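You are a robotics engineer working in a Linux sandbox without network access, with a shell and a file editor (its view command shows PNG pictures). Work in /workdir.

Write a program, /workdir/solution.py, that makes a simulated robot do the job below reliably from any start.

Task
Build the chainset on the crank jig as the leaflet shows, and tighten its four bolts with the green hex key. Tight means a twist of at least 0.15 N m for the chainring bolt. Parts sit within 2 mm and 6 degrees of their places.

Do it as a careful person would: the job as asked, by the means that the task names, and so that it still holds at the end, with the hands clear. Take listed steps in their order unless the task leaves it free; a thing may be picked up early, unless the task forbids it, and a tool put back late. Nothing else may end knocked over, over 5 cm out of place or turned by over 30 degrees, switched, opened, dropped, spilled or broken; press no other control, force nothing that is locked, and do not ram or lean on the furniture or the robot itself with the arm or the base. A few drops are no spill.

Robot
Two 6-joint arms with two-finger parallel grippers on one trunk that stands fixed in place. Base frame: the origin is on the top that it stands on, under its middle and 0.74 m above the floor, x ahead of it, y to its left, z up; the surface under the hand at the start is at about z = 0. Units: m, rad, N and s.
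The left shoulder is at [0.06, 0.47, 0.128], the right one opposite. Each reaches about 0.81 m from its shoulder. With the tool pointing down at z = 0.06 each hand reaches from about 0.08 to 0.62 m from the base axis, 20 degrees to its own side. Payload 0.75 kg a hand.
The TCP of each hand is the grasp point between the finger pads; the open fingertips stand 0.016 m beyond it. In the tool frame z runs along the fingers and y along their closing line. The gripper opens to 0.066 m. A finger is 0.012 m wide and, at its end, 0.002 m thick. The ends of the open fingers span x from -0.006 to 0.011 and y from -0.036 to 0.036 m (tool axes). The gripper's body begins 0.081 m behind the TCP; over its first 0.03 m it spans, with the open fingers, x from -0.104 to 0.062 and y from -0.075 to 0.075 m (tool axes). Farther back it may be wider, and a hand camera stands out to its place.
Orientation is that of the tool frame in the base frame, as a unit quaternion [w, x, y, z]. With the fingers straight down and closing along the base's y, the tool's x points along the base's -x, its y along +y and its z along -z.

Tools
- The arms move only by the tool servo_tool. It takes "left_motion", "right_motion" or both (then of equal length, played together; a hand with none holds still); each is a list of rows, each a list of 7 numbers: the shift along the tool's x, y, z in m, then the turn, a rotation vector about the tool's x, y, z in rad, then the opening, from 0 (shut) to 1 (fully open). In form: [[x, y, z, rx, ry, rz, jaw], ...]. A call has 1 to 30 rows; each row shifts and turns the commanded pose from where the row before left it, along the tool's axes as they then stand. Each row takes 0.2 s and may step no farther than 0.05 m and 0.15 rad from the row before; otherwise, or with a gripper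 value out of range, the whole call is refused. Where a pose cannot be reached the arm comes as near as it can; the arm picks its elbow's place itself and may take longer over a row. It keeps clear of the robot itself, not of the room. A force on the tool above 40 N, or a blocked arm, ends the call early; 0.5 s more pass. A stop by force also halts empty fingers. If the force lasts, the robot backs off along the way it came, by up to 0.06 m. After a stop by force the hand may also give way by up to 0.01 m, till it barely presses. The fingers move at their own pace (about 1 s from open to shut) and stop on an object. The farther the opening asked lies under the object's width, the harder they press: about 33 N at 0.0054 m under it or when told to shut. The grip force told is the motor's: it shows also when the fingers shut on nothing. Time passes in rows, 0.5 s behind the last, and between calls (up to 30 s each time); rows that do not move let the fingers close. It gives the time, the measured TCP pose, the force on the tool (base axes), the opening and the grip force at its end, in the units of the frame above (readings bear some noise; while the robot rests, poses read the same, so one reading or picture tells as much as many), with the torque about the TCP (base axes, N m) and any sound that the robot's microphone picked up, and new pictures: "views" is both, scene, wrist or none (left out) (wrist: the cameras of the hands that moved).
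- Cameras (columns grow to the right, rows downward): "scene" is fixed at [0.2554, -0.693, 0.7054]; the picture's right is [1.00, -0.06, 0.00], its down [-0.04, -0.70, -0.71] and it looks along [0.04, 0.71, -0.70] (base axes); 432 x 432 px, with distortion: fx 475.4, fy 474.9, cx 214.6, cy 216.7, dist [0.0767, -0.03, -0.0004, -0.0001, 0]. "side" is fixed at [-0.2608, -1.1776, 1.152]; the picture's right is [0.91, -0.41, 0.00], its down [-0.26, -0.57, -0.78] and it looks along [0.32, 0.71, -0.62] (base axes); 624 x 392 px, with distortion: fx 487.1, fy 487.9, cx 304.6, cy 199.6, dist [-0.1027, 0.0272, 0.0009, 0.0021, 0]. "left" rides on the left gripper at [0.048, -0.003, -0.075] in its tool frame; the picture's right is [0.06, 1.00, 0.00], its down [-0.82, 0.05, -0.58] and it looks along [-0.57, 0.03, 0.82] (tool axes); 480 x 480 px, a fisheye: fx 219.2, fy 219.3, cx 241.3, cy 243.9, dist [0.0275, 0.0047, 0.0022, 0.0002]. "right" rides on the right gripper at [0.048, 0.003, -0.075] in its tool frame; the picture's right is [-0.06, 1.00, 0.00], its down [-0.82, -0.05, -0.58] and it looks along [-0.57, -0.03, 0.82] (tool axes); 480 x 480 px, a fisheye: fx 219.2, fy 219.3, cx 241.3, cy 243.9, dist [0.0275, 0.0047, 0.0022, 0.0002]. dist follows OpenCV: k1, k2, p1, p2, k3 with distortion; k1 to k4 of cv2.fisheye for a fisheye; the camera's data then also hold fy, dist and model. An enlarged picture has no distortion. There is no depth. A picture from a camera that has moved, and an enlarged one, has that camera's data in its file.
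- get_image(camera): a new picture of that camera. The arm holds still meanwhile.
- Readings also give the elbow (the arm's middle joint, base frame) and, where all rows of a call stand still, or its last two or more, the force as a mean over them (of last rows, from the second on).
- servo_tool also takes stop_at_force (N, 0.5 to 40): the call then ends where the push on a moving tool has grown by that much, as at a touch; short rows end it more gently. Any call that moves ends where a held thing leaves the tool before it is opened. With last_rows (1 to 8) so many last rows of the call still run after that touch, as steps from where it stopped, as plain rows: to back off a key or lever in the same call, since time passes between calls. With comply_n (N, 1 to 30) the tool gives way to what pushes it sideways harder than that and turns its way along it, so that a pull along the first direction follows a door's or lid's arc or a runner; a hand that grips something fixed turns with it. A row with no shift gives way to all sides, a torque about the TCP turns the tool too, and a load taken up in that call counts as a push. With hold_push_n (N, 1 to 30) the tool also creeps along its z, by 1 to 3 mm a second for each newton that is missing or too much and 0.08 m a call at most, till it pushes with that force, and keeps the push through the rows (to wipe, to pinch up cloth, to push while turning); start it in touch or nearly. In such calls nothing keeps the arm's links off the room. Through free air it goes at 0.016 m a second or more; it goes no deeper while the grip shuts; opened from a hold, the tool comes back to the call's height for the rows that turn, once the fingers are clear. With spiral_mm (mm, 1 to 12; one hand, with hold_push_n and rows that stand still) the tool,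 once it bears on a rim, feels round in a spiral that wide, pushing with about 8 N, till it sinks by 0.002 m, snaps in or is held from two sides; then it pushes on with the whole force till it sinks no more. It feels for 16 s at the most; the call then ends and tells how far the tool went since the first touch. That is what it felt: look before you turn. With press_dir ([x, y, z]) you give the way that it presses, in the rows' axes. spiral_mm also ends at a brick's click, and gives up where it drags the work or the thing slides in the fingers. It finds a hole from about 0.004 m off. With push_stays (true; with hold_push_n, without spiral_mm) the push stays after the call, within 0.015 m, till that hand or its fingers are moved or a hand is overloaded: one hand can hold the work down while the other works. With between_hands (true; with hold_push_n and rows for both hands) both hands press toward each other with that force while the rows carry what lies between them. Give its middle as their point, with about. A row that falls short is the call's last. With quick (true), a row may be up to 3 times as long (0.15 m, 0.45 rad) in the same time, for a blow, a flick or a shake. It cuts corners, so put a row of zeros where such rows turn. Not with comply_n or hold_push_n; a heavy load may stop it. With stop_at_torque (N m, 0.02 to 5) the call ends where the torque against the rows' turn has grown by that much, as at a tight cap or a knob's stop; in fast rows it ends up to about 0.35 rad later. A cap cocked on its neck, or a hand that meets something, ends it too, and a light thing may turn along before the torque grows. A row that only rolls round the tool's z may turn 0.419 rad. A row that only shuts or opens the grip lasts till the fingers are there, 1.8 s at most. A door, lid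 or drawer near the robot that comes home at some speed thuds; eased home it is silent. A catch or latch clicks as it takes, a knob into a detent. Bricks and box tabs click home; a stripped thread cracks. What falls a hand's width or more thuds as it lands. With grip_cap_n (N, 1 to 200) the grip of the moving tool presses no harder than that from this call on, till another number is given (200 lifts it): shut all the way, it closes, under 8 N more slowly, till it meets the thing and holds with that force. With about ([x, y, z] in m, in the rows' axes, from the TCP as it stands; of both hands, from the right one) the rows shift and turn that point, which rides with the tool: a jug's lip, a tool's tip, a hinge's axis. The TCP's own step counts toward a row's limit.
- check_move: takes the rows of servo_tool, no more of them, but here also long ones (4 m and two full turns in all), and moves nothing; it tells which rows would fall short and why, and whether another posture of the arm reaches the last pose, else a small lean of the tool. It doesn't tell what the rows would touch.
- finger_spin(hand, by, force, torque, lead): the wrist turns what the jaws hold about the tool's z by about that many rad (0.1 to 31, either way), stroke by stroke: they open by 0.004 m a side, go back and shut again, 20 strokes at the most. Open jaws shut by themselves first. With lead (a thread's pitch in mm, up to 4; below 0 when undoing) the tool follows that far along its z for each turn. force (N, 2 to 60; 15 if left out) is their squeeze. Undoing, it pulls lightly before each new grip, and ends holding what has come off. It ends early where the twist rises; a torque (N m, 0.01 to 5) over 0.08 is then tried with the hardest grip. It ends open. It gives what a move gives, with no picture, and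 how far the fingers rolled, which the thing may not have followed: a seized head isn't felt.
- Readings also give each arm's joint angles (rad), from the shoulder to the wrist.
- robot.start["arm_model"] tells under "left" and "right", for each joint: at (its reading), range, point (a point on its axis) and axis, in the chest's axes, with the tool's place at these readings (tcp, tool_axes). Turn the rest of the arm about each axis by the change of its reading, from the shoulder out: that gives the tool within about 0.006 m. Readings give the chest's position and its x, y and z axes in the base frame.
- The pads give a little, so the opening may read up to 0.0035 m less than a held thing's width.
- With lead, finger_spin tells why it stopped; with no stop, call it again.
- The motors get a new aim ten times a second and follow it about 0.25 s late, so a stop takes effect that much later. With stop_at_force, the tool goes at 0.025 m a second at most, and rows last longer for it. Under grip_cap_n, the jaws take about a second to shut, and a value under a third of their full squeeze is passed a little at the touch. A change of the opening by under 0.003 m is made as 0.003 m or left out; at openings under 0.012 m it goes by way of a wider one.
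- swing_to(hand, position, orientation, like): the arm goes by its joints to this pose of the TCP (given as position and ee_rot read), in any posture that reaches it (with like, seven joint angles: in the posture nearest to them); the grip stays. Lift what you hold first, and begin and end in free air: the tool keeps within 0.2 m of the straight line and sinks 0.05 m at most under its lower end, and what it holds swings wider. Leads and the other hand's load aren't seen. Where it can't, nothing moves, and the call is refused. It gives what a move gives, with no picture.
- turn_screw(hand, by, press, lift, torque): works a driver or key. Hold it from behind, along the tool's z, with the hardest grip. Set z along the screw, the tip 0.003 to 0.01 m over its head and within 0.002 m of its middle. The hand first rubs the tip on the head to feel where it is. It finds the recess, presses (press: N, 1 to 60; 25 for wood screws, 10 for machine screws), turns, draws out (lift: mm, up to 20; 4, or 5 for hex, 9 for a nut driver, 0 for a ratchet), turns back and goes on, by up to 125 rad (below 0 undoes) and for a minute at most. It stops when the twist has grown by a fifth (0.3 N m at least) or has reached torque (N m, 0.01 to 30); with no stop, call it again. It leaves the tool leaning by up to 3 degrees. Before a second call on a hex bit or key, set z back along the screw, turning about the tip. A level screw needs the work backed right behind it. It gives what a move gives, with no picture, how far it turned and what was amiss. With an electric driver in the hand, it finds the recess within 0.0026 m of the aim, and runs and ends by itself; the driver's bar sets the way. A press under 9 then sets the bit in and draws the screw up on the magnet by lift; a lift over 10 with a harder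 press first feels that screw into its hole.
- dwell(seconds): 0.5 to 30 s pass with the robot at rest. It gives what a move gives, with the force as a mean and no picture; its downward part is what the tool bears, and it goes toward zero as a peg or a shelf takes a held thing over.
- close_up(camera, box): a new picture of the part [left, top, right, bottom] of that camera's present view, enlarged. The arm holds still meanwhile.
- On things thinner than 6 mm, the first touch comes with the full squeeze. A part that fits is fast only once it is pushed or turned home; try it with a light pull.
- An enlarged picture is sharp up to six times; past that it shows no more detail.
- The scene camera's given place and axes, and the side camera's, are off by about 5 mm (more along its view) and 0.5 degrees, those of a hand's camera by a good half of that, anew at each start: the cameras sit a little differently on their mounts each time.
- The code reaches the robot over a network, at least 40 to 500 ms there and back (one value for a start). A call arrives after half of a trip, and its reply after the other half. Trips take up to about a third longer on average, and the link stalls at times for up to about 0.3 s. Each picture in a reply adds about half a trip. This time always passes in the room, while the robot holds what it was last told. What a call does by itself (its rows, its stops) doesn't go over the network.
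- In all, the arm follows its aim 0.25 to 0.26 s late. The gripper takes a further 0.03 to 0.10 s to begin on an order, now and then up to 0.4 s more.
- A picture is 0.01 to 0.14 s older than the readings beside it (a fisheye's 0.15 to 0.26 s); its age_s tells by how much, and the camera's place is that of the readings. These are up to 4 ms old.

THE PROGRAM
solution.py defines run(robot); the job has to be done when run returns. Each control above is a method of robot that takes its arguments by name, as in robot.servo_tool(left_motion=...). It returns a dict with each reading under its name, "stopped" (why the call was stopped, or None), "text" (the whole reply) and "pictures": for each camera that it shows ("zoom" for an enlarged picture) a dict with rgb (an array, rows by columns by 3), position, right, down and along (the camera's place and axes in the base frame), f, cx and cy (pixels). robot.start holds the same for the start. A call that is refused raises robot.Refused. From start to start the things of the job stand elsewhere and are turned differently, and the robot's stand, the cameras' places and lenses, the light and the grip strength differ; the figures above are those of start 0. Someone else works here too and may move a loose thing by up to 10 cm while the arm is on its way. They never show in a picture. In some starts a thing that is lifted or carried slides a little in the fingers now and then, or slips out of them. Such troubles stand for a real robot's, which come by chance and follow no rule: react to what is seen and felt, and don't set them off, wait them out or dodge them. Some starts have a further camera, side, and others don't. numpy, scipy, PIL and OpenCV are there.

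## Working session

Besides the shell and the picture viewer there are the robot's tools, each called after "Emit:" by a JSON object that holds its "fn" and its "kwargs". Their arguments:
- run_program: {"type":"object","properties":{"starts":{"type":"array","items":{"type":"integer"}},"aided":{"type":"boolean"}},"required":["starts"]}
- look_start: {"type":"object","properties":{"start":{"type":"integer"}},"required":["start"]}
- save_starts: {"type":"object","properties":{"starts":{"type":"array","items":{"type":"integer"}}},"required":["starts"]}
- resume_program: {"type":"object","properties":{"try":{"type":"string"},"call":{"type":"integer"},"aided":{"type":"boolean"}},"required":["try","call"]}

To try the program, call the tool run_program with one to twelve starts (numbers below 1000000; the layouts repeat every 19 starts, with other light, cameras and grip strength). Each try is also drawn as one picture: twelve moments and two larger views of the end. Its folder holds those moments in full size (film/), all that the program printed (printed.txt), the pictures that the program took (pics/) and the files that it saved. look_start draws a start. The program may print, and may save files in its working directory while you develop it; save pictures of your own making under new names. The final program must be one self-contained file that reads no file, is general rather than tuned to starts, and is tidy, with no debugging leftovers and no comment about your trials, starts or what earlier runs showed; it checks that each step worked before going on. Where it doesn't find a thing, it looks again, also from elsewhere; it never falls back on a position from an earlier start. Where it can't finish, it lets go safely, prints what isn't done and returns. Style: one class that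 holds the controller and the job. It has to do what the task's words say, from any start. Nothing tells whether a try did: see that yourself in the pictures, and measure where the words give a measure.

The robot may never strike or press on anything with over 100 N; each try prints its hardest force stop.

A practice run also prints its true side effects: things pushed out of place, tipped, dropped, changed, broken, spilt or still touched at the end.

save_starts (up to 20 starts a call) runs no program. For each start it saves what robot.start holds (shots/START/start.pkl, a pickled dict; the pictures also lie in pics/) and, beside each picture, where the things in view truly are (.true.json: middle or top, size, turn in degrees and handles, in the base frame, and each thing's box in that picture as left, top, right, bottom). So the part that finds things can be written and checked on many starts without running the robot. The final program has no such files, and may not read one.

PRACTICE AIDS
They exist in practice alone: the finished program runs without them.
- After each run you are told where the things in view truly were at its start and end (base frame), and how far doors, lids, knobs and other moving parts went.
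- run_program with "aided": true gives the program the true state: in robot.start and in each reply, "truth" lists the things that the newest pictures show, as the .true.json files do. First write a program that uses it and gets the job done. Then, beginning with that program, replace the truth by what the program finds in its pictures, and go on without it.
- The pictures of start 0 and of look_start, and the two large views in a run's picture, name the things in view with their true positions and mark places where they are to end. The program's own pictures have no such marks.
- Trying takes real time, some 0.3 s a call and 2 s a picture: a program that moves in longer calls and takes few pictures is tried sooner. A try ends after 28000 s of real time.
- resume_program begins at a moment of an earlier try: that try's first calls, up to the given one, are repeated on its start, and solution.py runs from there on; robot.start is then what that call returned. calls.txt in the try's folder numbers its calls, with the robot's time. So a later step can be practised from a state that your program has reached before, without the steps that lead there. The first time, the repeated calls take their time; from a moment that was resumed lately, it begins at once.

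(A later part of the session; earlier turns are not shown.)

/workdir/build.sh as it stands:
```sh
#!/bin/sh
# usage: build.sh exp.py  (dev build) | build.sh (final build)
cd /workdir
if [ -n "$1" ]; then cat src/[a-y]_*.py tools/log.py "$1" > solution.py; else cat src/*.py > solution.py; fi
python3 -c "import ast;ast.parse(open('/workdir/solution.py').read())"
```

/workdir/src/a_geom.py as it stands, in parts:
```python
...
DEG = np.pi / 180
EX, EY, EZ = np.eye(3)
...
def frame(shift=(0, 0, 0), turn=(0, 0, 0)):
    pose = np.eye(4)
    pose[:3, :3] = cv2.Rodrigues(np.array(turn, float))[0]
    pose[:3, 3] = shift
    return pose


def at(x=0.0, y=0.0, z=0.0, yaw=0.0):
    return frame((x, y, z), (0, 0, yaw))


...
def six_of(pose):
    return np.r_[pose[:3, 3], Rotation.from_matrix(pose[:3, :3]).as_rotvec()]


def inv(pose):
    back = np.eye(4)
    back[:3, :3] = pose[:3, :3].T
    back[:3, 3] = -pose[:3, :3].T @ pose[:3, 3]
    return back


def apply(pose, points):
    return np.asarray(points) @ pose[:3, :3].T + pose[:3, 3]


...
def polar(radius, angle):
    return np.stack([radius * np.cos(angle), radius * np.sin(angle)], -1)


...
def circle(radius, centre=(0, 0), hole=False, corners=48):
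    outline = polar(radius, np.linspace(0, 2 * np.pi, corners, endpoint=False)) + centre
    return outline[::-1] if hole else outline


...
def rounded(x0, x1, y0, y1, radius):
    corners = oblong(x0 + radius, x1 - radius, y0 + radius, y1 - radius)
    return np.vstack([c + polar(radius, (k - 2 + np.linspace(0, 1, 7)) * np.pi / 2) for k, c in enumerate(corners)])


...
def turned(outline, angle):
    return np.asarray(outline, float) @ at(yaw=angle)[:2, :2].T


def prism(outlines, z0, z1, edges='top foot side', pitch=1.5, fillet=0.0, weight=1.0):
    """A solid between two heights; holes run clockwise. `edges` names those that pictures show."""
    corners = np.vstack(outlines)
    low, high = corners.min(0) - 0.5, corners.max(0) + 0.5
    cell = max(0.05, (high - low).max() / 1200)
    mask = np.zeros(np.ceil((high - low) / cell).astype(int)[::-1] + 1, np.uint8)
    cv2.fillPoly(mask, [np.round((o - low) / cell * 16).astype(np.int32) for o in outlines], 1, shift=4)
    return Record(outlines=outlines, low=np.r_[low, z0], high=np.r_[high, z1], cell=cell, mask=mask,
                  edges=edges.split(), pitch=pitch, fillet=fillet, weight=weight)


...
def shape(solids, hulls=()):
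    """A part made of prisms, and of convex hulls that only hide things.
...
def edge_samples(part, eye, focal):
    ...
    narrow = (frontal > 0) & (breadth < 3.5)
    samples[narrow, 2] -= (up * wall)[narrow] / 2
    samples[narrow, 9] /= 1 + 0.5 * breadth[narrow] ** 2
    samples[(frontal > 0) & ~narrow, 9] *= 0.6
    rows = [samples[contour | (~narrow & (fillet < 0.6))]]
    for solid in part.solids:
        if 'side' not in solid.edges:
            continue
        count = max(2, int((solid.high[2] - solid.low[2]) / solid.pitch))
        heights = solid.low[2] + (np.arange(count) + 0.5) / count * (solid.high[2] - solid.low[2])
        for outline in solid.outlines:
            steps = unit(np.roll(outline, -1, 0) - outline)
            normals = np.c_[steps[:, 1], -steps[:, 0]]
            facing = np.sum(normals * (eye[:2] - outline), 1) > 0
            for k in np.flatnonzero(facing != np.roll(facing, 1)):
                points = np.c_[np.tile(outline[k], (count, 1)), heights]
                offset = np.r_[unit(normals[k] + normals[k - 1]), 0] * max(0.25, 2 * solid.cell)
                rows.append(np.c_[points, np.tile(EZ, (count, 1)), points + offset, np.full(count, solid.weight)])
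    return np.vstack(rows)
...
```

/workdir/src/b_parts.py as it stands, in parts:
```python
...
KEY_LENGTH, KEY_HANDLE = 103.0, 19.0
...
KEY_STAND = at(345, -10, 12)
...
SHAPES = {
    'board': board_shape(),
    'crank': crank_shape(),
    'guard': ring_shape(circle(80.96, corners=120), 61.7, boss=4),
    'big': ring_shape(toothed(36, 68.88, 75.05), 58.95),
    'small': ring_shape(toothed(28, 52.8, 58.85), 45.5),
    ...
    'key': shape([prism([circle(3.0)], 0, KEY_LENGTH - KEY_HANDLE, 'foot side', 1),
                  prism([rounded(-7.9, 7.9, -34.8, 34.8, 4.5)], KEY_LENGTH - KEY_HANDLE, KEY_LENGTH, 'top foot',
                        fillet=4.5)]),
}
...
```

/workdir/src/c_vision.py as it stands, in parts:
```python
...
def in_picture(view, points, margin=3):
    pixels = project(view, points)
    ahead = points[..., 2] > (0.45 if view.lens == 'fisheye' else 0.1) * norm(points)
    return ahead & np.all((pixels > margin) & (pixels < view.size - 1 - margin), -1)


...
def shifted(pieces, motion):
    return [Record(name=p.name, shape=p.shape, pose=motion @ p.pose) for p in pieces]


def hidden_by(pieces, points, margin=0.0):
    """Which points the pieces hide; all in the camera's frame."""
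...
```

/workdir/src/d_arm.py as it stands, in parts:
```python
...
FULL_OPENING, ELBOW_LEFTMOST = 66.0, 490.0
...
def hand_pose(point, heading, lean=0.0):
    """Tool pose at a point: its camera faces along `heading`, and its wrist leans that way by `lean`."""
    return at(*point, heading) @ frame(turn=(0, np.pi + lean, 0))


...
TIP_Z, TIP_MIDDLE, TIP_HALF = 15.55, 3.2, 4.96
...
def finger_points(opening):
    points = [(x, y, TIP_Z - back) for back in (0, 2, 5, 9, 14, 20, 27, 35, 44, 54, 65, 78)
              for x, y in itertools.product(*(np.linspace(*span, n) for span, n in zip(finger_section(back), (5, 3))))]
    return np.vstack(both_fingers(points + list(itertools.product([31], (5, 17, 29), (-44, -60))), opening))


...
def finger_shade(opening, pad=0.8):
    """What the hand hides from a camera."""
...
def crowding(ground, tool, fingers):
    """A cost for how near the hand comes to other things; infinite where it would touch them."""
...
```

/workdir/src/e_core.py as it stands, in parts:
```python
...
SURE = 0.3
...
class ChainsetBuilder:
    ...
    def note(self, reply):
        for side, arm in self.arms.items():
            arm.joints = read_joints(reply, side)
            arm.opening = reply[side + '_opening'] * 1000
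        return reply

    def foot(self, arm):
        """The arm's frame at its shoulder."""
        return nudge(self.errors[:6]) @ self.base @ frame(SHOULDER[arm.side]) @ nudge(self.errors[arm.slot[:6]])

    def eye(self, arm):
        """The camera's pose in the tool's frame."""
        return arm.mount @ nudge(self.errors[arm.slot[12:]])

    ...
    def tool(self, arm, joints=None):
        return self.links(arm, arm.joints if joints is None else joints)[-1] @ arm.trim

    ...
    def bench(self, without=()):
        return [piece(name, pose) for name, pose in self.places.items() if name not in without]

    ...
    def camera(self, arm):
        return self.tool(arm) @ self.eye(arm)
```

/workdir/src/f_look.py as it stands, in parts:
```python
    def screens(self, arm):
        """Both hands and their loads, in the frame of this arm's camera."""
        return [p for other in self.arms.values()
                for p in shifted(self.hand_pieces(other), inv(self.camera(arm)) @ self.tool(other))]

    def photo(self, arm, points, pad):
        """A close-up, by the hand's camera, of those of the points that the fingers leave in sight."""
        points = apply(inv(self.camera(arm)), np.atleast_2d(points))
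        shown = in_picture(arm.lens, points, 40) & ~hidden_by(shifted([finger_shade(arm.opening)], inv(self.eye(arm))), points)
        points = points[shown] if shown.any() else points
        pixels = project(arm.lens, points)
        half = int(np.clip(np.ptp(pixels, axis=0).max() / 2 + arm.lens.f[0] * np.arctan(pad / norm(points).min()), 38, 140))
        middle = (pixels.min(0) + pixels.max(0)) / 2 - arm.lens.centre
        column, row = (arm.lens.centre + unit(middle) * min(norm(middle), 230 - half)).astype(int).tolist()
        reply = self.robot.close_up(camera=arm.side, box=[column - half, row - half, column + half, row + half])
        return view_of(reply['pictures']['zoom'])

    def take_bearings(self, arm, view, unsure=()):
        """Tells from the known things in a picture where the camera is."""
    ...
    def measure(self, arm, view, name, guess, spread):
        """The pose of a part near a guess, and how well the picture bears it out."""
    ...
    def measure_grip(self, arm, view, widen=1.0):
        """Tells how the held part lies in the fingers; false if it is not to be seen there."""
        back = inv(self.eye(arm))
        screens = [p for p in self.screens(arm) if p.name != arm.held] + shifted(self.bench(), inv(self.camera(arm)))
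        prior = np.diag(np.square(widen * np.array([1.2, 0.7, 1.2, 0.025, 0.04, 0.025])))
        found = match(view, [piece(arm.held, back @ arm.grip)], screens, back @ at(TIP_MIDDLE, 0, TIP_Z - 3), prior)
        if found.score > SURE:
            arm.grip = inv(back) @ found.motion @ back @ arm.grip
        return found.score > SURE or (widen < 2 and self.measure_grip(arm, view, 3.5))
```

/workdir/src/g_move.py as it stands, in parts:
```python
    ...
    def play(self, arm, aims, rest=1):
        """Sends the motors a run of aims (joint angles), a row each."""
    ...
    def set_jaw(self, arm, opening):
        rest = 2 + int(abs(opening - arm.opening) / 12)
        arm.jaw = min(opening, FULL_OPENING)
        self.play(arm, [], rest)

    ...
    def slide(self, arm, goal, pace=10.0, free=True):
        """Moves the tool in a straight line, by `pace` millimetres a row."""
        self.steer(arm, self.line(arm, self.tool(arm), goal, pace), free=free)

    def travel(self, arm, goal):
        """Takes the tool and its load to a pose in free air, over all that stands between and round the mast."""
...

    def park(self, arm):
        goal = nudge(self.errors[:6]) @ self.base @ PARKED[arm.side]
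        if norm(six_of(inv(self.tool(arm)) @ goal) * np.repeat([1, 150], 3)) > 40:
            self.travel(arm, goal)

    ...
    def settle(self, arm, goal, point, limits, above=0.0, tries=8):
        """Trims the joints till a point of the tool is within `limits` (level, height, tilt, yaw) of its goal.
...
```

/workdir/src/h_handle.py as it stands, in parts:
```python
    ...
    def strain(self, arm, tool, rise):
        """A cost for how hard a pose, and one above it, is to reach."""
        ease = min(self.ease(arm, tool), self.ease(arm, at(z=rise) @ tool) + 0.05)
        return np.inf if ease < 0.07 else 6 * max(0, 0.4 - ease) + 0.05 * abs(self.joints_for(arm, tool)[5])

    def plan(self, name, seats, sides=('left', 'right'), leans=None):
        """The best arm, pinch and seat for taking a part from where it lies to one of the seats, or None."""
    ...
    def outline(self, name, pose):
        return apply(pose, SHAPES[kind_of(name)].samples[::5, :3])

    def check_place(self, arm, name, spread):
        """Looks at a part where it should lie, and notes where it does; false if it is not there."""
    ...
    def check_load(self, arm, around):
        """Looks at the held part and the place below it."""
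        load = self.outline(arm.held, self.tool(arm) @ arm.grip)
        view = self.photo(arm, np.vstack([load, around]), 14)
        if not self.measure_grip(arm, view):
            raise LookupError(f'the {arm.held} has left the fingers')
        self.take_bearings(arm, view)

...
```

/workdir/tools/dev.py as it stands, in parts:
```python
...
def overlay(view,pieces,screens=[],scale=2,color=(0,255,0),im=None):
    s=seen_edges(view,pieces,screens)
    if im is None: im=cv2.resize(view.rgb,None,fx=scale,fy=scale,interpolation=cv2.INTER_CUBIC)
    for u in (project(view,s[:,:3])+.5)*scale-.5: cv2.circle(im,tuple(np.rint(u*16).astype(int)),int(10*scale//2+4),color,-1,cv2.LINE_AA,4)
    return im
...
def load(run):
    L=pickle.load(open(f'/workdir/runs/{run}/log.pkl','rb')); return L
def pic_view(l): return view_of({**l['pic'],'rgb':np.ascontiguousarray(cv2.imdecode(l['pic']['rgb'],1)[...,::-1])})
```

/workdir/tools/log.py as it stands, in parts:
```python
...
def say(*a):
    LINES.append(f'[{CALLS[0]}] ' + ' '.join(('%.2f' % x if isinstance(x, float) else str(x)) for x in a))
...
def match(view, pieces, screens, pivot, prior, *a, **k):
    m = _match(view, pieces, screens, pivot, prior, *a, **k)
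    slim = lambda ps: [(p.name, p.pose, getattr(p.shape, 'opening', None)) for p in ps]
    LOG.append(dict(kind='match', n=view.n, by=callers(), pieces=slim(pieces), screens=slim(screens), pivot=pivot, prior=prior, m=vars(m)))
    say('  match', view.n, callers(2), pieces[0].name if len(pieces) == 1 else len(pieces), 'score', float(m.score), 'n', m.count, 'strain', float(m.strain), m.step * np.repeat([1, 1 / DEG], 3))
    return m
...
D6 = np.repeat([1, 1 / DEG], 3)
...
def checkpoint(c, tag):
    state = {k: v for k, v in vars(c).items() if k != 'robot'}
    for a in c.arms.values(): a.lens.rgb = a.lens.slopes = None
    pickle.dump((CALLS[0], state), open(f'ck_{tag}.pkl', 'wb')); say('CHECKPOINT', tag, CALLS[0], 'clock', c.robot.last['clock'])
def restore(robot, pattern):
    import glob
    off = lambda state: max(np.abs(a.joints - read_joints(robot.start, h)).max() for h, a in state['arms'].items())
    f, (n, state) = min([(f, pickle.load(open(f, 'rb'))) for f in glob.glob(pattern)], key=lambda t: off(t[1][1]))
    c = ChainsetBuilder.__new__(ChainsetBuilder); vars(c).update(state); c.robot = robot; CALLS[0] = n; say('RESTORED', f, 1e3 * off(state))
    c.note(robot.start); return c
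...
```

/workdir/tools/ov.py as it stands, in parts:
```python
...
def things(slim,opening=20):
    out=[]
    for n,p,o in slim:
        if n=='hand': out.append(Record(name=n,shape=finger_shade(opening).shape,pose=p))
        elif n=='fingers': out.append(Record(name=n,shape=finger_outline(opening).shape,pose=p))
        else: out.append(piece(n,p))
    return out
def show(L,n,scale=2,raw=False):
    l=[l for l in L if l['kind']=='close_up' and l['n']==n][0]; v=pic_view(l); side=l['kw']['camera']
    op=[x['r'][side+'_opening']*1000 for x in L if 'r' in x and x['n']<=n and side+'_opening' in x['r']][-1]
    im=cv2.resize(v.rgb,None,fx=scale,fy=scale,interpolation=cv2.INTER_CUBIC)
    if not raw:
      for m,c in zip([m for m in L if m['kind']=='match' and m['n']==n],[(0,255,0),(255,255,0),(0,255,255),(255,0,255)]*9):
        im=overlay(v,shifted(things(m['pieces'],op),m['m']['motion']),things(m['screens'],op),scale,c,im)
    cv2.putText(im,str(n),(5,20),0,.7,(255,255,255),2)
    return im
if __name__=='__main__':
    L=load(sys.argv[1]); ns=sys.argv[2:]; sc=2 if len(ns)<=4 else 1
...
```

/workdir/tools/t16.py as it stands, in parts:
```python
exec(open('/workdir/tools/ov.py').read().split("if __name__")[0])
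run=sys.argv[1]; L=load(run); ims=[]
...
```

```bash
cd /workdir && cat > exp.py <<'E'
TOP_GRIPS=[at(z=KEY_LENGTH-3,yaw=y)@frame(turn=EX*np.pi) for y in (np.pi/2,-np.pi/2)]
def meeting(c,right_grip,left_grips):
    L,R=c.arms['left'],c.arms['right']; opts=[]
    for x,y,yaw,g in itertools.product(range(-200,101,30),(-20,20,60),range(0,360,15),left_grips):
        pose=at(x,y,100,yaw*DEG); l,r=pose@inv(g),pose@inv(right_grip)
        if r[0,2]<-.5 and l[:3,0]@r[:3,2]<0:
            opts.append((c.strain(L,l,45)+c.strain(R,r,0)+c.strain(R,r@at(z=-70),0)+r[0,2],pose,g))
    return min(opts,key=lambda o:o[0])
def body(robot):
    global SURE
    c=restore(robot,'/workdir/runs/014_*/ck_spun.pkl'); SURE=0.2
    L,R=c.arms['left'],c.arms['right']
    c.park(L)
    p=c.plan('key',[(KEY_STAND,0)],('right',)); R.jaw=40
    c.travel(R,KEY_STAND@inv(p.grip)@at(z=-45))
    for back,spread in ((20,(.5,.5,.3,.01,.01,.15)),(0,(.5,.5,.3,.01,.01,.03))):
        c.check_place(R,'key',spread); goal=c.places['key']@inv(p.grip); R.jaw=32
        c.slide(R,goal@at(z=-back))
    c.settle(R,goal,(TIP_MIDDLE,0,TIP_Z),(1,1,.02,.03),tries=4)
    c.check_place(R,'key',spread)
    c.set_jaw(R,0); R.held,R.grip='key',inv(c.tool(R))@c.places.pop('key')
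    c.slide(R,at(z=50)@c.tool(R),5)
    c.check_load(R,KEY_STAND[:3,3]+35*EZ); say('GRIP',six_of(inv(p.grip)@R.grip)*D6)
    c.play(R,[],1); c.keyplan=p; checkpoint(c,'keyup')
    cost,pose,g=meeting(c,R.grip,TOP_GRIPS); say('MEET',cost,six_of(pose)*D6)
    c.travel(R,pose@inv(R.grip)); L.jaw=34
    c.check_load(R,pose[:3,3]); say('GRIP',six_of(inv(p.grip)@R.grip)*D6)
    goal=c.tool(R)@R.grip@inv(g)
    c.travel(L,at(-80,0,45)@goal); c.slide(L,at(z=35)@goal,15)
    for up in (24,0,None):
        key=c.tool(R)@R.grip if up==24 else key
        v=c.photo(L,apply(key,[(0,35,95),(0,-35,95)]),25); c.take_bearings(L,v)
        key,s=c.measure(L,v,'key',key,(2,2,2,.02,.02,.03)); goal=key@inv(g)
        say('KEY',six_of(inv(c.tool(R)@R.grip)@key)*D6,'tool',six_of(inv(goal)@c.tool(L))*D6)
        if up is not None: c.slide(L,at(z=up)@goal,6); c.settle(L,at(z=up)@goal,(0,0,5),(.8,1.5,.015,.03),tries=3)
    c.play(R,[],1); checkpoint(c,'meet')
    c.set_jaw(L,0); L.held,L.grip='key',inv(c.tool(L))@key; R.held=None
    c.set_jaw(R,34); c.slide(R,c.tool(R)@at(z=-60),8)
    v=c.photo(L,apply(key,[(0,35,95),(0,-35,95)]),25); c.measure_grip(L,v); c.take_bearings(L,v); say('LGRIP',six_of(inv(g)@L.grip)*D6)
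    v=c.photo(R,c.outline('key',c.tool(L)@L.grip),25); c.take_bearings(R,v)
    key,s=c.measure(R,v,'key',c.tool(L)@L.grip,(2,2,2,.02,.02,.03)); say('LGRIP by R',six_of(inv(g)@inv(c.tool(L))@key)*D6)
    c.play(R,[],1); checkpoint(c,'passed')
E
./build.sh exp.py
```

```text
(no output)
```

Emit:
{"fn": "resume_program", "kwargs": {"try": "014_start0", "call": 336}}

```text
start 0: the program ran to its end; ended at 652 s after 29 calls; force stops 0; side effects: chainset key is still touched; picture: runs/015_start0/film.png
truly, at the start (base frame, m): crank arm middle [0.458, 0.05, 0.037], turned -84.0 degrees; chain guard middle [0.402, 0.306, 0.028], turned -84.0 degrees; big chainring middle [0.457, -0.181, 0.026], turned -84.0 degrees; small chainring middle [0.241, 0.249, 0.026], turned -84.0 degrees; chainring spacer middle [0.318, -0.165, 0.023], turned -84.0 degrees; chainring spacer middle [0.322, -0.201, 0.023], turned -84.0 degrees; chainring spacer middle [0.325, -0.236, 0.023], turned -84.0 degrees; chainring spacer middle [0.329, -0.272, 0.023], turned -84.0 degrees; chainring bolt middle [0.212, -0.196, 0.006], turned -174.0 degrees; chainring bolt middle [0.4, -0.004, 0.018], turned 112.0 degrees; chainring bolt middle [0.285, -0.167, 0.018], turned 81.0 degrees; chainring bolt middle [0.413, -0.339, 0.006], turned -126.0 degrees; chainset board middle [0.359, 0.036, 0.024], turned -84.0 degrees; crank jig middle [0.289, -0.012, 0.032], turned -84.0 degrees; hex key middle [0.385, -0.309, 0.064], turned 6.0 degrees; chainset leaflet middle [0.642, 0.051, 0.133], turned -83.0 degrees
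truly, at the end (base frame, m): crank arm middle [0.289, -0.008, 0.055], turned -84.0 degrees; chain guard middle [0.281, 0.062, 0.058], turned -84.0 degrees; big chainring middle [0.281, 0.062, 0.063], turned -84.0 degrees; small chainring middle [0.282, 0.062, 0.071], turned -84.0 degrees; chainring spacer middle [0.305, 0.092, 0.066], turned 57.0 degrees; chainring spacer middle [0.31, 0.039, 0.067], turned 43.0 degrees; chainring bolt middle [0.212, -0.196, 0.006], turned -174.0 degrees; chainring bolt middle [0.4, -0.003, 0.018], turned 112.0 degrees; chainring bolt middle [0.285, -0.167, 0.018], turned 81.0 degrees; chainring bolt middle [0.305, 0.092, 0.071], turned -112.0 degrees; hex key middle [0.361, 0.181, 0.145], turned 51.0 degrees; chainset board middle [0.359, 0.036, 0.024], turned -84.0 degrees; crank jig middle [0.289, -0.012, 0.032], turned -84.0 degrees; chainset leaflet middle [0.642, 0.051, 0.133], turned -83.0 degrees
real 41
```

```bash
cd /workdir && cat runs/015_start0/trace.txt | cut -c1-200
```

```text
[336] RESTORED /workdir/runs/014_start0/ck_spun.pkl 0.48
[338] PLAN key ('right', 'cost 0.59', 'w', 19.0, 'gap', 5, 'drop', 0, 'lean 0', 'origin', array([-16.72, -93.5 ,  27.76]), 'seat yaw 0')
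[340]   match 340 take_bearings<check_place 13 score 0.52 n 829 strain 4.59 [ 2.17  2.52 -0.08 -0.03 -0.96 -0.09]
[340]   match 340 measure<check_place key score 0.76 n 165 strain 1.53 [ 0.28 -0.42 -0.33 -0.15 -0.24  2.96]
[342]   match 342 take_bearings<check_place 13 score 0.51 n 1085 strain 0.72 [-0.05 -0.38  0.37  0.1  -0.04  0.01]
[342]   match 342 measure<check_place key score 0.71 n 133 strain 0.76 [-0.05  0.07 -0.06 -0.41 -0.13  0.02]
[344]   settle right True 1 [-0.23 -0.78  0.08]
[345]   match 345 take_bearings<check_place 13 score 0.68 n 293 strain 1.53 [-0.26  0.06 -0.29  0.02  0.39  0.08]
[345]   match 345 measure<check_place key score 0.75 n 122 strain 2.91 [ 0.84 -1.65  0.41  0.31  0.52 -2.09]
[346]   jaw right 0 -> 18.90 F 33.50
[348]   match 348 measure_grip<check_load key score 0.56 n 101 strain 0.67 [-0.1   0.03 -0.5   0.12 -0.14  0.72]
[348]   match 348 take_bearings<check_load 13 score 0.00 n 0 strain 0.00 [0. 0. 0. 0. 0. 0.]
[348] GRIP [ 0.66 -1.26  0.22  0.11  0.85 -2.4 ]
[349] CHECKPOINT keyup 349 clock 628.60
[349] MEET -0.87 [-140.   20.  100.    0.    0.   45.]
[351]   match 351 measure_grip<check_load key score 0.62 n 101 strain 0.14 [ 0.09  0.02 -0.1   0.1   0.03  0.02]
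[351]   match 351 take_bearings<check_load 13 score 0.00 n 0 strain 0.00 [0. 0. 0. 0. 0. 0.]
[351] GRIP [ 0.77 -1.54  0.22  0.03  0.78 -2.37]
[354]   match 354 take_bearings<body 13 score 0.60 n 474 strain 2.71 [ 0.01  0.83  1.64  0.49 -0.1  -0.08]
[354]   match 354 measure<body key score 0.78 n 96 strain 2.43 [-3.86  0.23 -0.73  1.56 -0.02 -0.84]
[354] KEY [-1.34  4.06 -0.65  1.07 -1.12 -0.86] tool [  2.47  -4.25 -35.7   -0.91   0.34  -0.95]
[355]   settle left True 0 [ 0.5   0.62 -0.87]
[356]   match 356 take_bearings<body 13 score 0.62 n 469 strain 0.53 [ 0.32 -0.08  0.07  0.07 -0.02 -0.05]
[356]   match 356 measure<body key score 0.84 n 95 strain 0.65 [-0.3   0.61 -0.74 -0.23 -0.42 -0.05]
[356] KEY [-0.98  4.22 -1.38  0.61 -1.26 -0.91] tool [  0.85  -1.6  -24.    -0.34  -0.67  -0.01]
[357]   settle left True 0 [-0.13 -0.05  0.94]
[358]   match 358 take_bearings<body 13 score 0.54 n 594 strain 0.49 [-0.11  0.26 -0.15 -0.04  0.05  0.02]
[358]   match 358 measure<body key score 0.83 n 97 strain 0.95 [ 0.84 -0.98  1.37  0.13  0.01  0.19]
[358] KEY [-1.    3.02 -0.03  0.71 -1.35 -0.72] tool [-1.22 -0.    0.74  0.04 -0.03  0.12]
[359] CHECKPOINT meet 359 clock 645.20
[360]   jaw left 0 -> 14.90 F 33.00
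[361]   jaw right 34 -> 33.80 F 0.10
[363]   match 363 measure_grip<body key score 0.69 n 108 strain 0.21 [ 0.15  0.09  0.05  0.06 -0.15  0.1 ]
[363]   match 363 take_bearings<body 13 score 0.60 n 713 strain 0.41 [-0.27  0.03  0.09  0.05 -0.    0.  ]
[363] LGRIP [-0.01 -0.59  0.51  0.62  0.03 -0.02]
[364]   match 364 take_bearings<body 13 score 0.42 n 250 strain 1.32 [ 0.23  0.76 -0.41 -0.07 -0.18  0.01]
[364]   match 364 measure<body key score 0.85 n 229 strain 1.70 [-2.53  1.04 -0.24 -1.19 -0.02  0.57]
[364] LGRIP by R [-1.93  1.06  0.33 -0.22  0.86  0.59]
[365] CHECKPOINT passed 365 clock 652.20
```

```bash
cd /workdir && python3 tools/ov.py 015_start0 340 345 348 351 354 358 363 364
```

```text
(no output)
```

View /workdir/pics/ov.png

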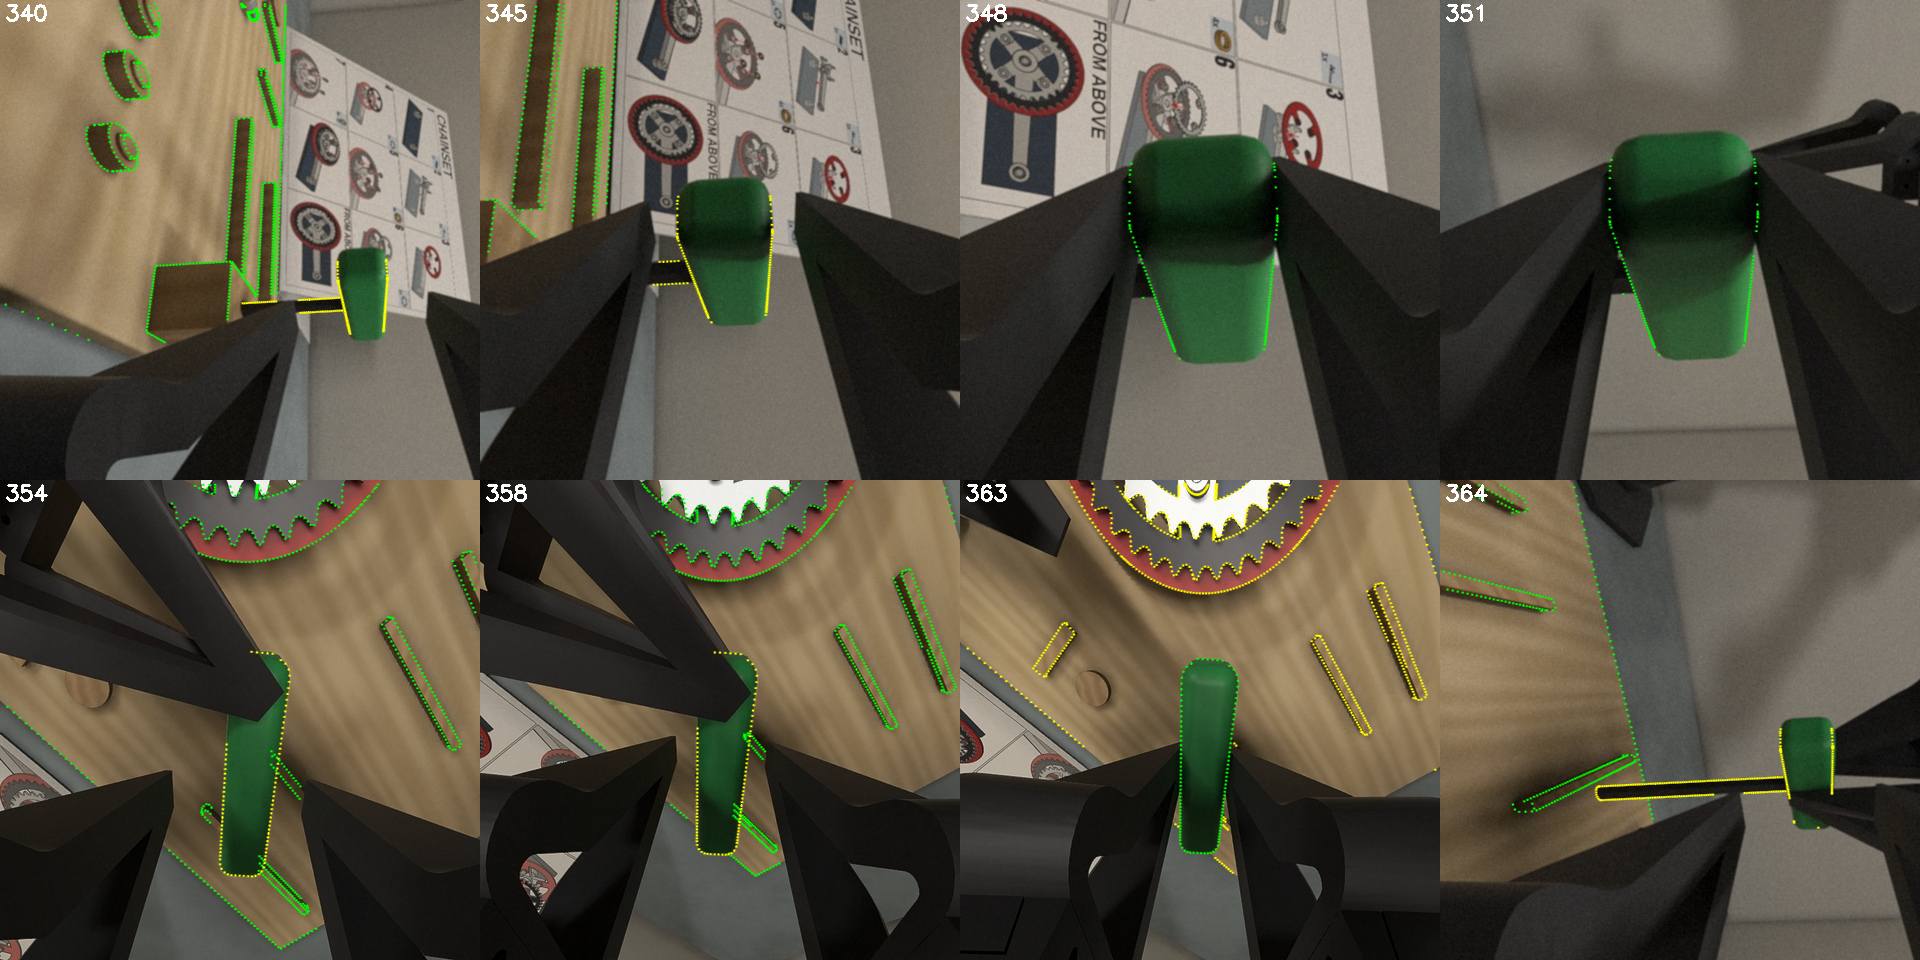

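```bash
cd /workdir && cp exp.py tools/exp_key.py
python3 - <<'E'
p='src/a_geom.py'; s=open(p).read()
s=s.replace("""        count = max(2, int((solid.high[2] - solid.low[2]) / solid.pitch))
        heights = solid.low[2] + (np.arange(count) + 0.5) / count * (solid.high[2] - solid.low[2])
""","""        low, high = solid.low[2] + solid.fillet, solid.high[2] - solid.fillet
        count = max(2, int((high - low) / solid.pitch))
        heights = low + (np.arange(count) + 0.5) / count * (high - low)
""")
open(p,'w').write(s)
p='src/b_parts.py'; s=open(p).read()
s=s.replace("""KEY_LENGTH, 'top foot',
                        fillet=4.5)""","""KEY_LENGTH, fillet=4.5)""")
open(p,'w').write(s)
p='src/g_move.py'; s=open(p).read()
s=s.replace('''    def park(self, arm):''','''    def stand_by(self, arm, point):
        """Brings the hand's camera to where it sees a point from the side, clear of a hand that works above it."""
        ground, options = self.ground(), []
        home = np.arctan2(*(self.foot(arm)[:3, 3] - point)[1::-1])
        for side, swing, lean in itertools.product((0, 0.4, -0.4), (0.3, -0.3, 0.6, -0.6), (0.9, 1.05)):
            pose = hand_pose((0, 0, 0), home + side + swing, lean)
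            pose[:3, 3] = point + np.r_[polar(165, home + side), 125] - (pose @ arm.mount)[:3, 3]
            if self.sees(arm, pose, [point], 50).all():
                options.append((self.strain(arm, pose, 0) + crowding(ground, pose, finger_points(FULL_OPENING)), pose))
        self.travel(arm, min(options, key=lambda option: option[0])[1])

    def park(self, arm):''')
open(p,'w').write(s)
p='src/e_core.py'; s=open(p).read()
open(p,'w').write(s)
p='src/f_look.py'; s=open(p).read()
print('sees' in s, 'def photo' in s)
s=s.replace('''    def photo(self, arm, points, pad):
        """A close-up, by the hand's camera, of those of the points that the fingers leave in sight."""
        points = apply(inv(self.camera(arm)), np.atleast_2d(points))
        shown = in_picture(arm.lens, points, 40) & ~hidden_by(shifted([finger_shade(arm.opening)], inv(self.eye(arm))), points)
        points = points[shown] if shown.any() else points
''','''    def sees(self, arm, tool, points, margin):
        """Which points the hand's camera has in view, past its fingers, when the tool has this pose."""
        points = apply(inv(tool @ self.eye(arm)), points)
        hidden = hidden_by(shifted([finger_shade(arm.opening)], inv(self.eye(arm))), points)
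        return in_picture(arm.lens, points, margin) & ~hidden

    def photo(self, arm, points, pad):
        """A close-up, by the hand's camera, of those of the points that the fingers leave in sight."""
        points = np.atleast_2d(points)
        shown = self.sees(arm, self.tool(arm), points, 40)
        points = apply(inv(self.camera(arm)), points[shown] if shown.any() else points)
''')
s=s.replace("""        screens = [p for p in self.screens(arm) if p.name != arm.held] + shifted(self.bench(), inv(self.camera(arm)))
""","""        screens = shifted([finger_shade(arm.opening + 2.5)], back) + shifted(self.bench(), inv(self.camera(arm)))
""")
open(p,'w').write(s)
E
grep -n "opening + 2.5" src/*.py
cat > exp.py <<'E'
def extra(r): return [l for l in r['text'].split('\n') if not l.startswith(('left_','right_','chest'))], r['stopped']
def body(robot):
    global SURE
    c=restore(robot,'/workdir/runs/015_*/ck_passed.pkl'); SURE=0.2
    L,R=c.arms['left'],c.arms['right']
    head=apply(c.places['bolt3'],(0,0,18))
    c.stand_by(R,head)
    out=head-c.foot(L)[:3,3]
    def aim(up):
        t=hand_pose((0,0,0),np.arctan2(out[1],out[0])); t[:3,3]=head+up*EZ-(t@L.grip)[:3,3]; return t
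    def look(tag,fix=False):
        key=c.tool(L)@L.grip
        v=c.photo(L,apply(key,[(0,35,95),(0,-35,95)]),25); c.measure_grip(L,v); c.take_bearings(L,v); key=c.tool(L)@L.grip
        v=c.photo(R,[head,head+20*EZ],25); c.take_bearings(R,v,['bolt3'])
        k2,s=c.measure(R,v,'key',key,(1.5,1.5,.3,.01,.01,.01)); b,s2=c.measure(R,v,'bolt3',c.places['bolt3'],(.1,.1,2,.01,.01,.01))
        say(tag,'tip by L',key[:3,3]-head,'by R',k2[:3,3]-head,'axis',key[:2,2]/DEG,'bolt z',b[2,3],'grip',L.grip[:3,3],'roll',L.joints[5])
    c.travel(L,aim(15)); look('A')
    c.slide(L,aim(6),5); c.settle(L,aim(6),L.grip[:3,3],(.8,1.5,.02,.1),tries=4); look('B')
    c.play(L,[],1); checkpoint(c,'screw')
    r=c.note(robot.turn_screw(hand='left',by=12,press=10,lift=5,torque=.4)); print(extra(r)); look('DONE')
    r=c.note(robot.servo_tool(left_motion=[[0,0,-.005,0,0,0,0]]*4)); print(extra(r)); look('UP')
E
./build.sh exp.py
```

```text
False True
src/f_look.py:76:        screens = shifted([finger_shade(arm.opening + 2.5)], back) + shifted(self.bench(), inv(self.camera(arm)))
```

Emit:
{"fn": "resume_program", "kwargs": {"try": "015_start0", "call": 365}}

```text
start 0: the program ran to its end; ended at 698 s after 15 calls; force stops 0; side effects: chainset key is still touched; picture: runs/016_start0/film.png
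truly, at the start (base frame, m): crank arm middle [0.458, 0.05, 0.037], turned -84.0 degrees; chain guard middle [0.402, 0.306, 0.028], turned -84.0 degrees; big chainring middle [0.457, -0.181, 0.026], turned -84.0 degrees; small chainring middle [0.241, 0.249, 0.026], turned -84.0 degrees; chainring spacer middle [0.318, -0.165, 0.023], turned -84.0 degrees; chainring spacer middle [0.322, -0.201, 0.023], turned -84.0 degrees; chainring spacer middle [0.325, -0.236, 0.023], turned -84.0 degrees; chainring spacer middle [0.329, -0.272, 0.023], turned -84.0 degrees; chainring bolt middle [0.212, -0.196, 0.006], turned -174.0 degrees; chainring bolt middle [0.4, -0.004, 0.018], turned 112.0 degrees; chainring bolt middle [0.285, -0.167, 0.018], turned 81.0 degrees; chainring bolt middle [0.413, -0.339, 0.006], turned -126.0 degrees; chainset board middle [0.359, 0.036, 0.024], turned -84.0 degrees; crank jig middle [0.289, -0.012, 0.032], turned -84.0 degrees; hex key middle [0.385, -0.309, 0.064], turned 6.0 degrees; chainset leaflet middle [0.642, 0.051, 0.133], turned -83.0 degrees
truly, at the end (base frame, m): crank arm middle [0.288, -0.008, 0.055], turned -84.0 degrees; chain guard middle [0.281, 0.062, 0.058], turned -84.0 degrees; big chainring middle [0.281, 0.062, 0.063], turned -84.0 degrees; small chainring middle [0.281, 0.062, 0.071], turned -84.0 degrees; chainring spacer middle [0.305, 0.092, 0.066], turned 57.0 degrees; chainring spacer middle [0.252, 0.086, 0.067], turned 46.0 degrees; chainring spacer middle [0.258, 0.033, 0.067], turned 7.0 degrees; chainring bolt middle [0.212, -0.196, 0.006], turned -174.0 degrees; chainring bolt middle [0.4, -0.003, 0.018], turned 112.0 degrees; chainring bolt middle [0.285, -0.167, 0.018], turned 81.0 degrees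; chainring bolt middle [0.305, 0.092, 0.071], turned -112.0 degrees; hex key middle [0.301, 0.091, 0.127], turned -104.0 degrees; crank jig middle [0.289, -0.012, 0.032], turned -84.0 degrees; chainset board middle [0.359, 0.036, 0.024], turned -84.0 degrees; chainset leaflet middle [0.642, 0.051, 0.133], turned -83.0 degrees
(['clock: 695.5', 'turned: 0.0', 'stopped: the bit has slid off the head'], 'the bit has slid off the head')
(['clock: 697.8', "left joints allow a turn about the tool's z of: [2.094, -3.84]"], None)
real 64
```

```bash
cd /workdir && cat runs/016_start0/trace.txt | cut -c1-200
```

```text
[365] RESTORED /workdir/runs/015_start0/ck_passed.pkl 0.43
[369]   match 369 measure_grip<look key score 0.69 n 120 strain 1.30 [ 0.1   0.3  -0.82 -1.1   1.5   0.23]
[369]   match 369 take_bearings<look 13 score 0.55 n 2010 strain 1.05 [ 0.67 -0.18  0.18 -0.1   0.04 -0.01]
[370]   match 370 take_bearings<look 12 score 0.51 n 862 strain 2.87 [ 1.43 -1.31  0.86  0.1  -0.16 -0.07]
[370]   match 370 measure<look key score 0.42 n 93 strain 1.07 [ 0.54 -0.62 -0.06  0.37 -0.37 -0.02]
[370]   match 370 measure<look bolt3 score 0.28 n 155 strain 1.96 [ 0.33 -0.3  -0.18  0.55 -0.06 -0.06]
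[370] A tip by L [-4.18  0.22 14.91] by R [-3.26 -0.02 14.85] axis [ 1.52 -0.54] bolt z 62.25 grip [ 2.95  1.98 98.69] roll 0.00
[371]   settle left True 0 [ 0.26 -0.64  1.07]
[372]   match 372 measure_grip<look key score 0.69 n 120 strain 1.56 [-1.21 -0.19  1.31  0.04 -0.6  -0.44]
[372]   match 372 take_bearings<look 13 score 0.55 n 2020 strain 0.60 [-0.   -0.14 -0.1   0.04 -0.12 -0.06]
[373]   match 373 take_bearings<look 12 score 0.51 n 847 strain 0.94 [ 0.39 -0.01  0.46  0.05 -0.13 -0.04]
[373]   match 373 measure<look key score 0.42 n 115 strain 0.67 [-0.22 -0.89 -0.05 -0.11 -0.05 -0.01]
[373]   match 373 measure<look bolt3 score 0.28 n 143 strain 1.79 [ 0.25 -0.3  -0.22  0.13 -0.29 -0.07]
[373] B tip by L [2.26 0.59 5.79] by R [ 2.09 -0.42  5.74] axis [ 0.71 -0.9 ] bolt z 62.21 grip [ 0.86  1.74 99.99] roll -0.01
[374] CHECKPOINT screw 374 clock 671.10
[375] HALT turn_screw the bit has slid off the head body<run<<module><_run_code<_run_module_as_main
[376]   match 376 measure_grip<look key score 0.61 n 120 strain 1.23 [ 0.73 -0.03  0.22  0.91 -1.91  0.12]
[376]   match 376 take_bearings<look 13 score 0.51 n 1789 strain 0.96 [-0.2   0.38  0.02  0.13  0.12  0.1 ]
[377]   match 377 take_bearings<look 12 score 0.50 n 758 strain 1.63 [ 0.38  0.39  0.96  0.12 -0.17 -0.02]
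[377]   match 377 measure<look key score 0.70 n 175 strain 5.90 [-6.67  2.48 -1.26 -0.33  1.26  0.3 ]
[377]   match 377 measure<look bolt3 score 0.22 n 80 strain 1.55 [-0.01 -0.06 -0.18  0.79 -0.35 -0.05]
[377] DONE tip by L [ 12.93 -12.76 -20.77] by R [  5.01 -10.58 -22.18] axis [-9.03  7.27] bolt z 62.25 grip [ -1.31   0.3  100.1 ] roll 0.92
[379]   match 379 measure_grip<look key score 0.58 n 120 strain 0.43 [ 0.09 -0.06 -0.33  0.34  0.44 -0.01]
[379]   match 379 take_bearings<look 13 score 0.48 n 1908 strain 1.28 [-0.39  0.57 -0.45  0.15  0.06 -0.02]
[380]   match 380 take_bearings<look 12 score 0.51 n 789 strain 0.50 [ 0.06 -0.07  0.3   0.02 -0.06 -0.02]
[380]   match 380 measure<look key score 0.75 n 138 strain 5.25 [-6.73  2.54 -1.   -0.25  0.26 -0.14]
[380]   match 380 measure<look bolt3 score 0.24 n 98 strain 1.51 [ 0.12 -0.06 -0.08  0.77 -0.31 -0.04]
[380] UP tip by L [  8.84 -12.33  -6.31] by R [  1.82 -10.06  -7.31] axis [-7.91  8.02] bolt z 62.35 grip [-0.55 -0.27 99.8 ] roll 0.91
```

```bash
cd /workdir && python3 tools/ov.py 016_start0 369 370 373 373r 376 377 380 380r
```

```text
(no output)
```

View /workdir/pics/ov.png

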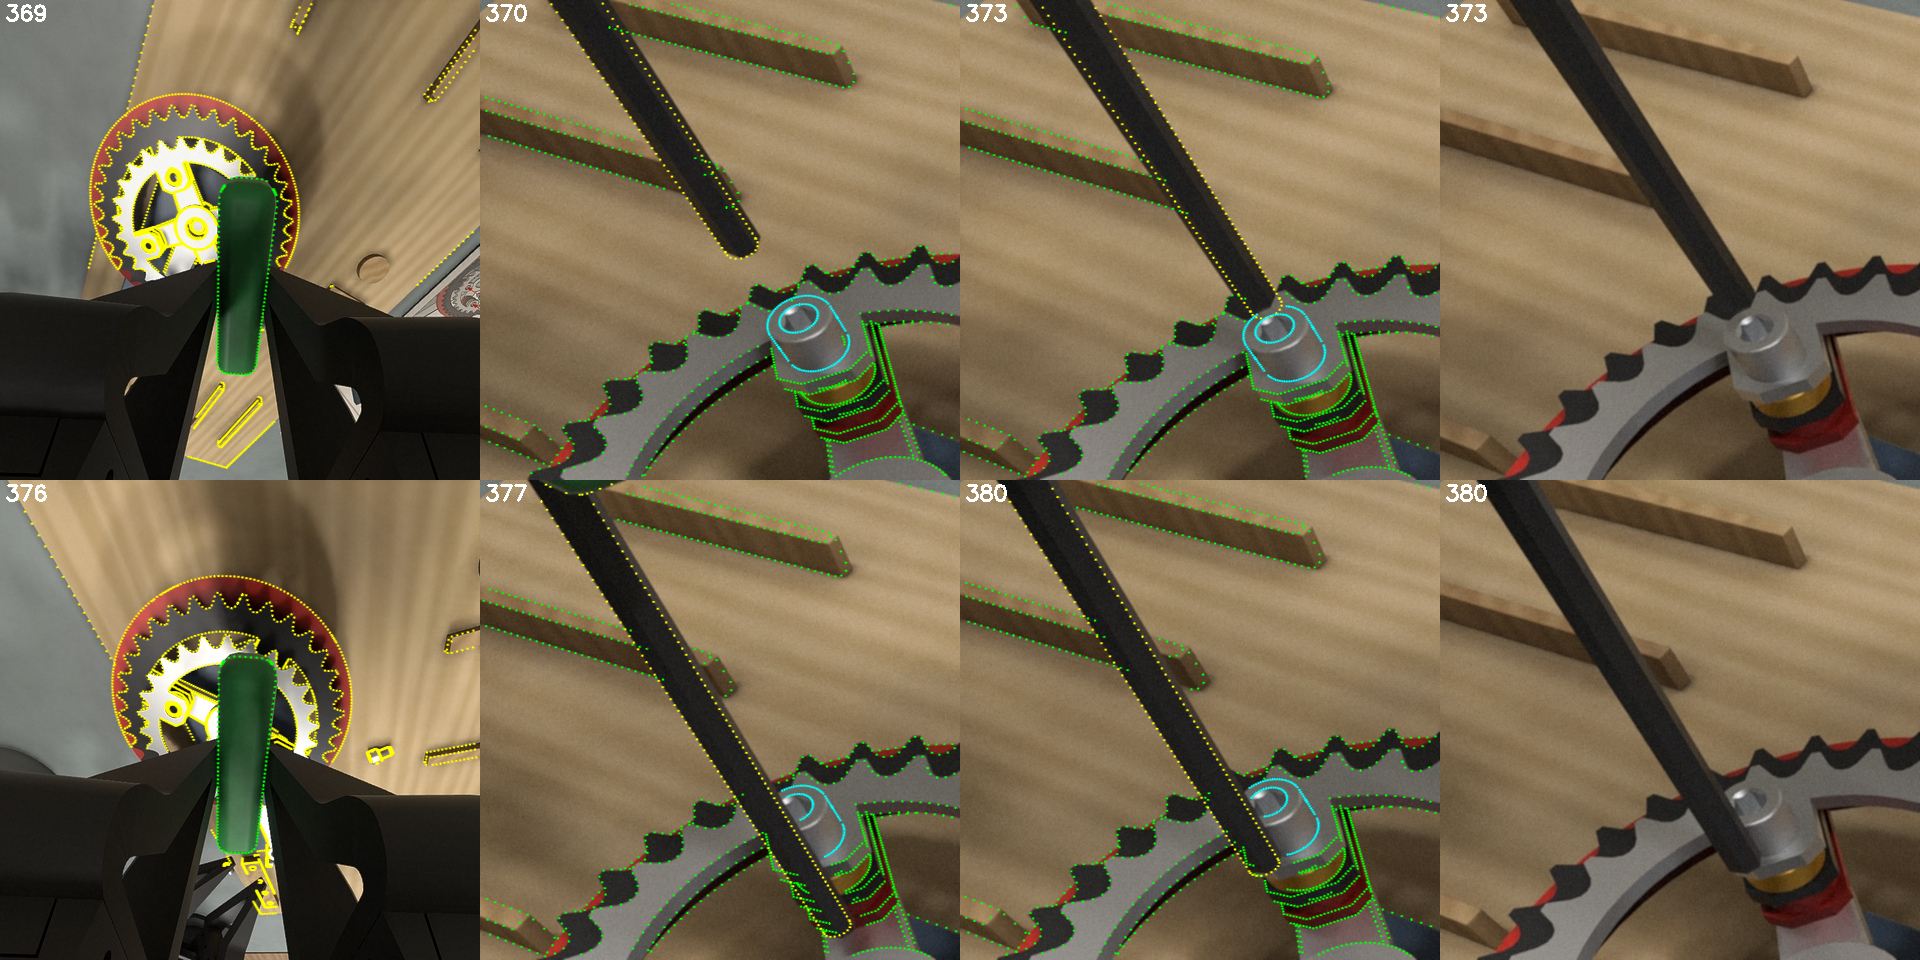

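```bash
cd /workdir && cat > tools/t17.py <<'E'
exec(open('/workdir/tools/ov.py').read().split("if __name__")[0])
def keyshape(a,r=3.4,hx=7.9,hy=34.8,f=4.5,z0=84,z1=103):
    return shape([prism([turned(circle(r,corners=6),a)], 0, z0, 'foot side', 1,fillet=.3),prism([rounded(-hx,hx,-hy,hy,f)],z0,z1,fillet=f)])
if __name__=='__main__':
  ims=[]
  for a in (0,np.pi/2):
    SHAPES['key']=keyshape(a)
    for run,n in (('016_start0',370),('016_start0',373),('016_start0',380),('015_start0',364)):
        L=load(run); l=[l for l in L if l['kind']=='close_up' and l['n']==n][0]; v=pic_view(l)
        m=[m for m in L if m['kind']=='match' and m['n']==n and m['pieces'][0][0]=='key'][0]
        r=match(v,things(m['pieces']),things(m['screens'],20),m['pivot'],m['prior']*4)
        print(a,n,'%.2f'%r.score,r.step*np.repeat([1,57],3)); ims.append(overlay(v,shifted(things(m['pieces']),r.motion),[],1))
  cv2.imwrite('pics/ov.png',np.vstack([np.hstack(ims[i:i+4]) for i in range(0,len(ims),4)])[...,::-1])
E
python3 tools/t17.py
```

```text
0 370 0.85 [ 2.97 -1.54  1.14  0.72  0.23  0.34]
0 373 0.85 [ 0.8  -2.07  1.69  0.54  0.92  0.12]
0 380 0.71 [ 0.32 -0.98  1.03  0.14  0.51 -1.06]
0 364 0.80 [-0.32  0.49  0.37 -1.11  0.3   0.51]
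1.5707963267948966 370 0.63 [14.27 -8.22  0.31 -0.27 -1.34 -2.54]
1.5707963267948966 373 0.72 [11.17 -8.33  1.77  0.19  0.59 -4.97]
1.5707963267948966 380 0.69 [ 3.82 -3.14  1.39 -0.25  1.21  2.62]
1.5707963267948966 364 0.60 [-4.55  1.65 -0.58 -1.17 -0.01 -1.08]
```

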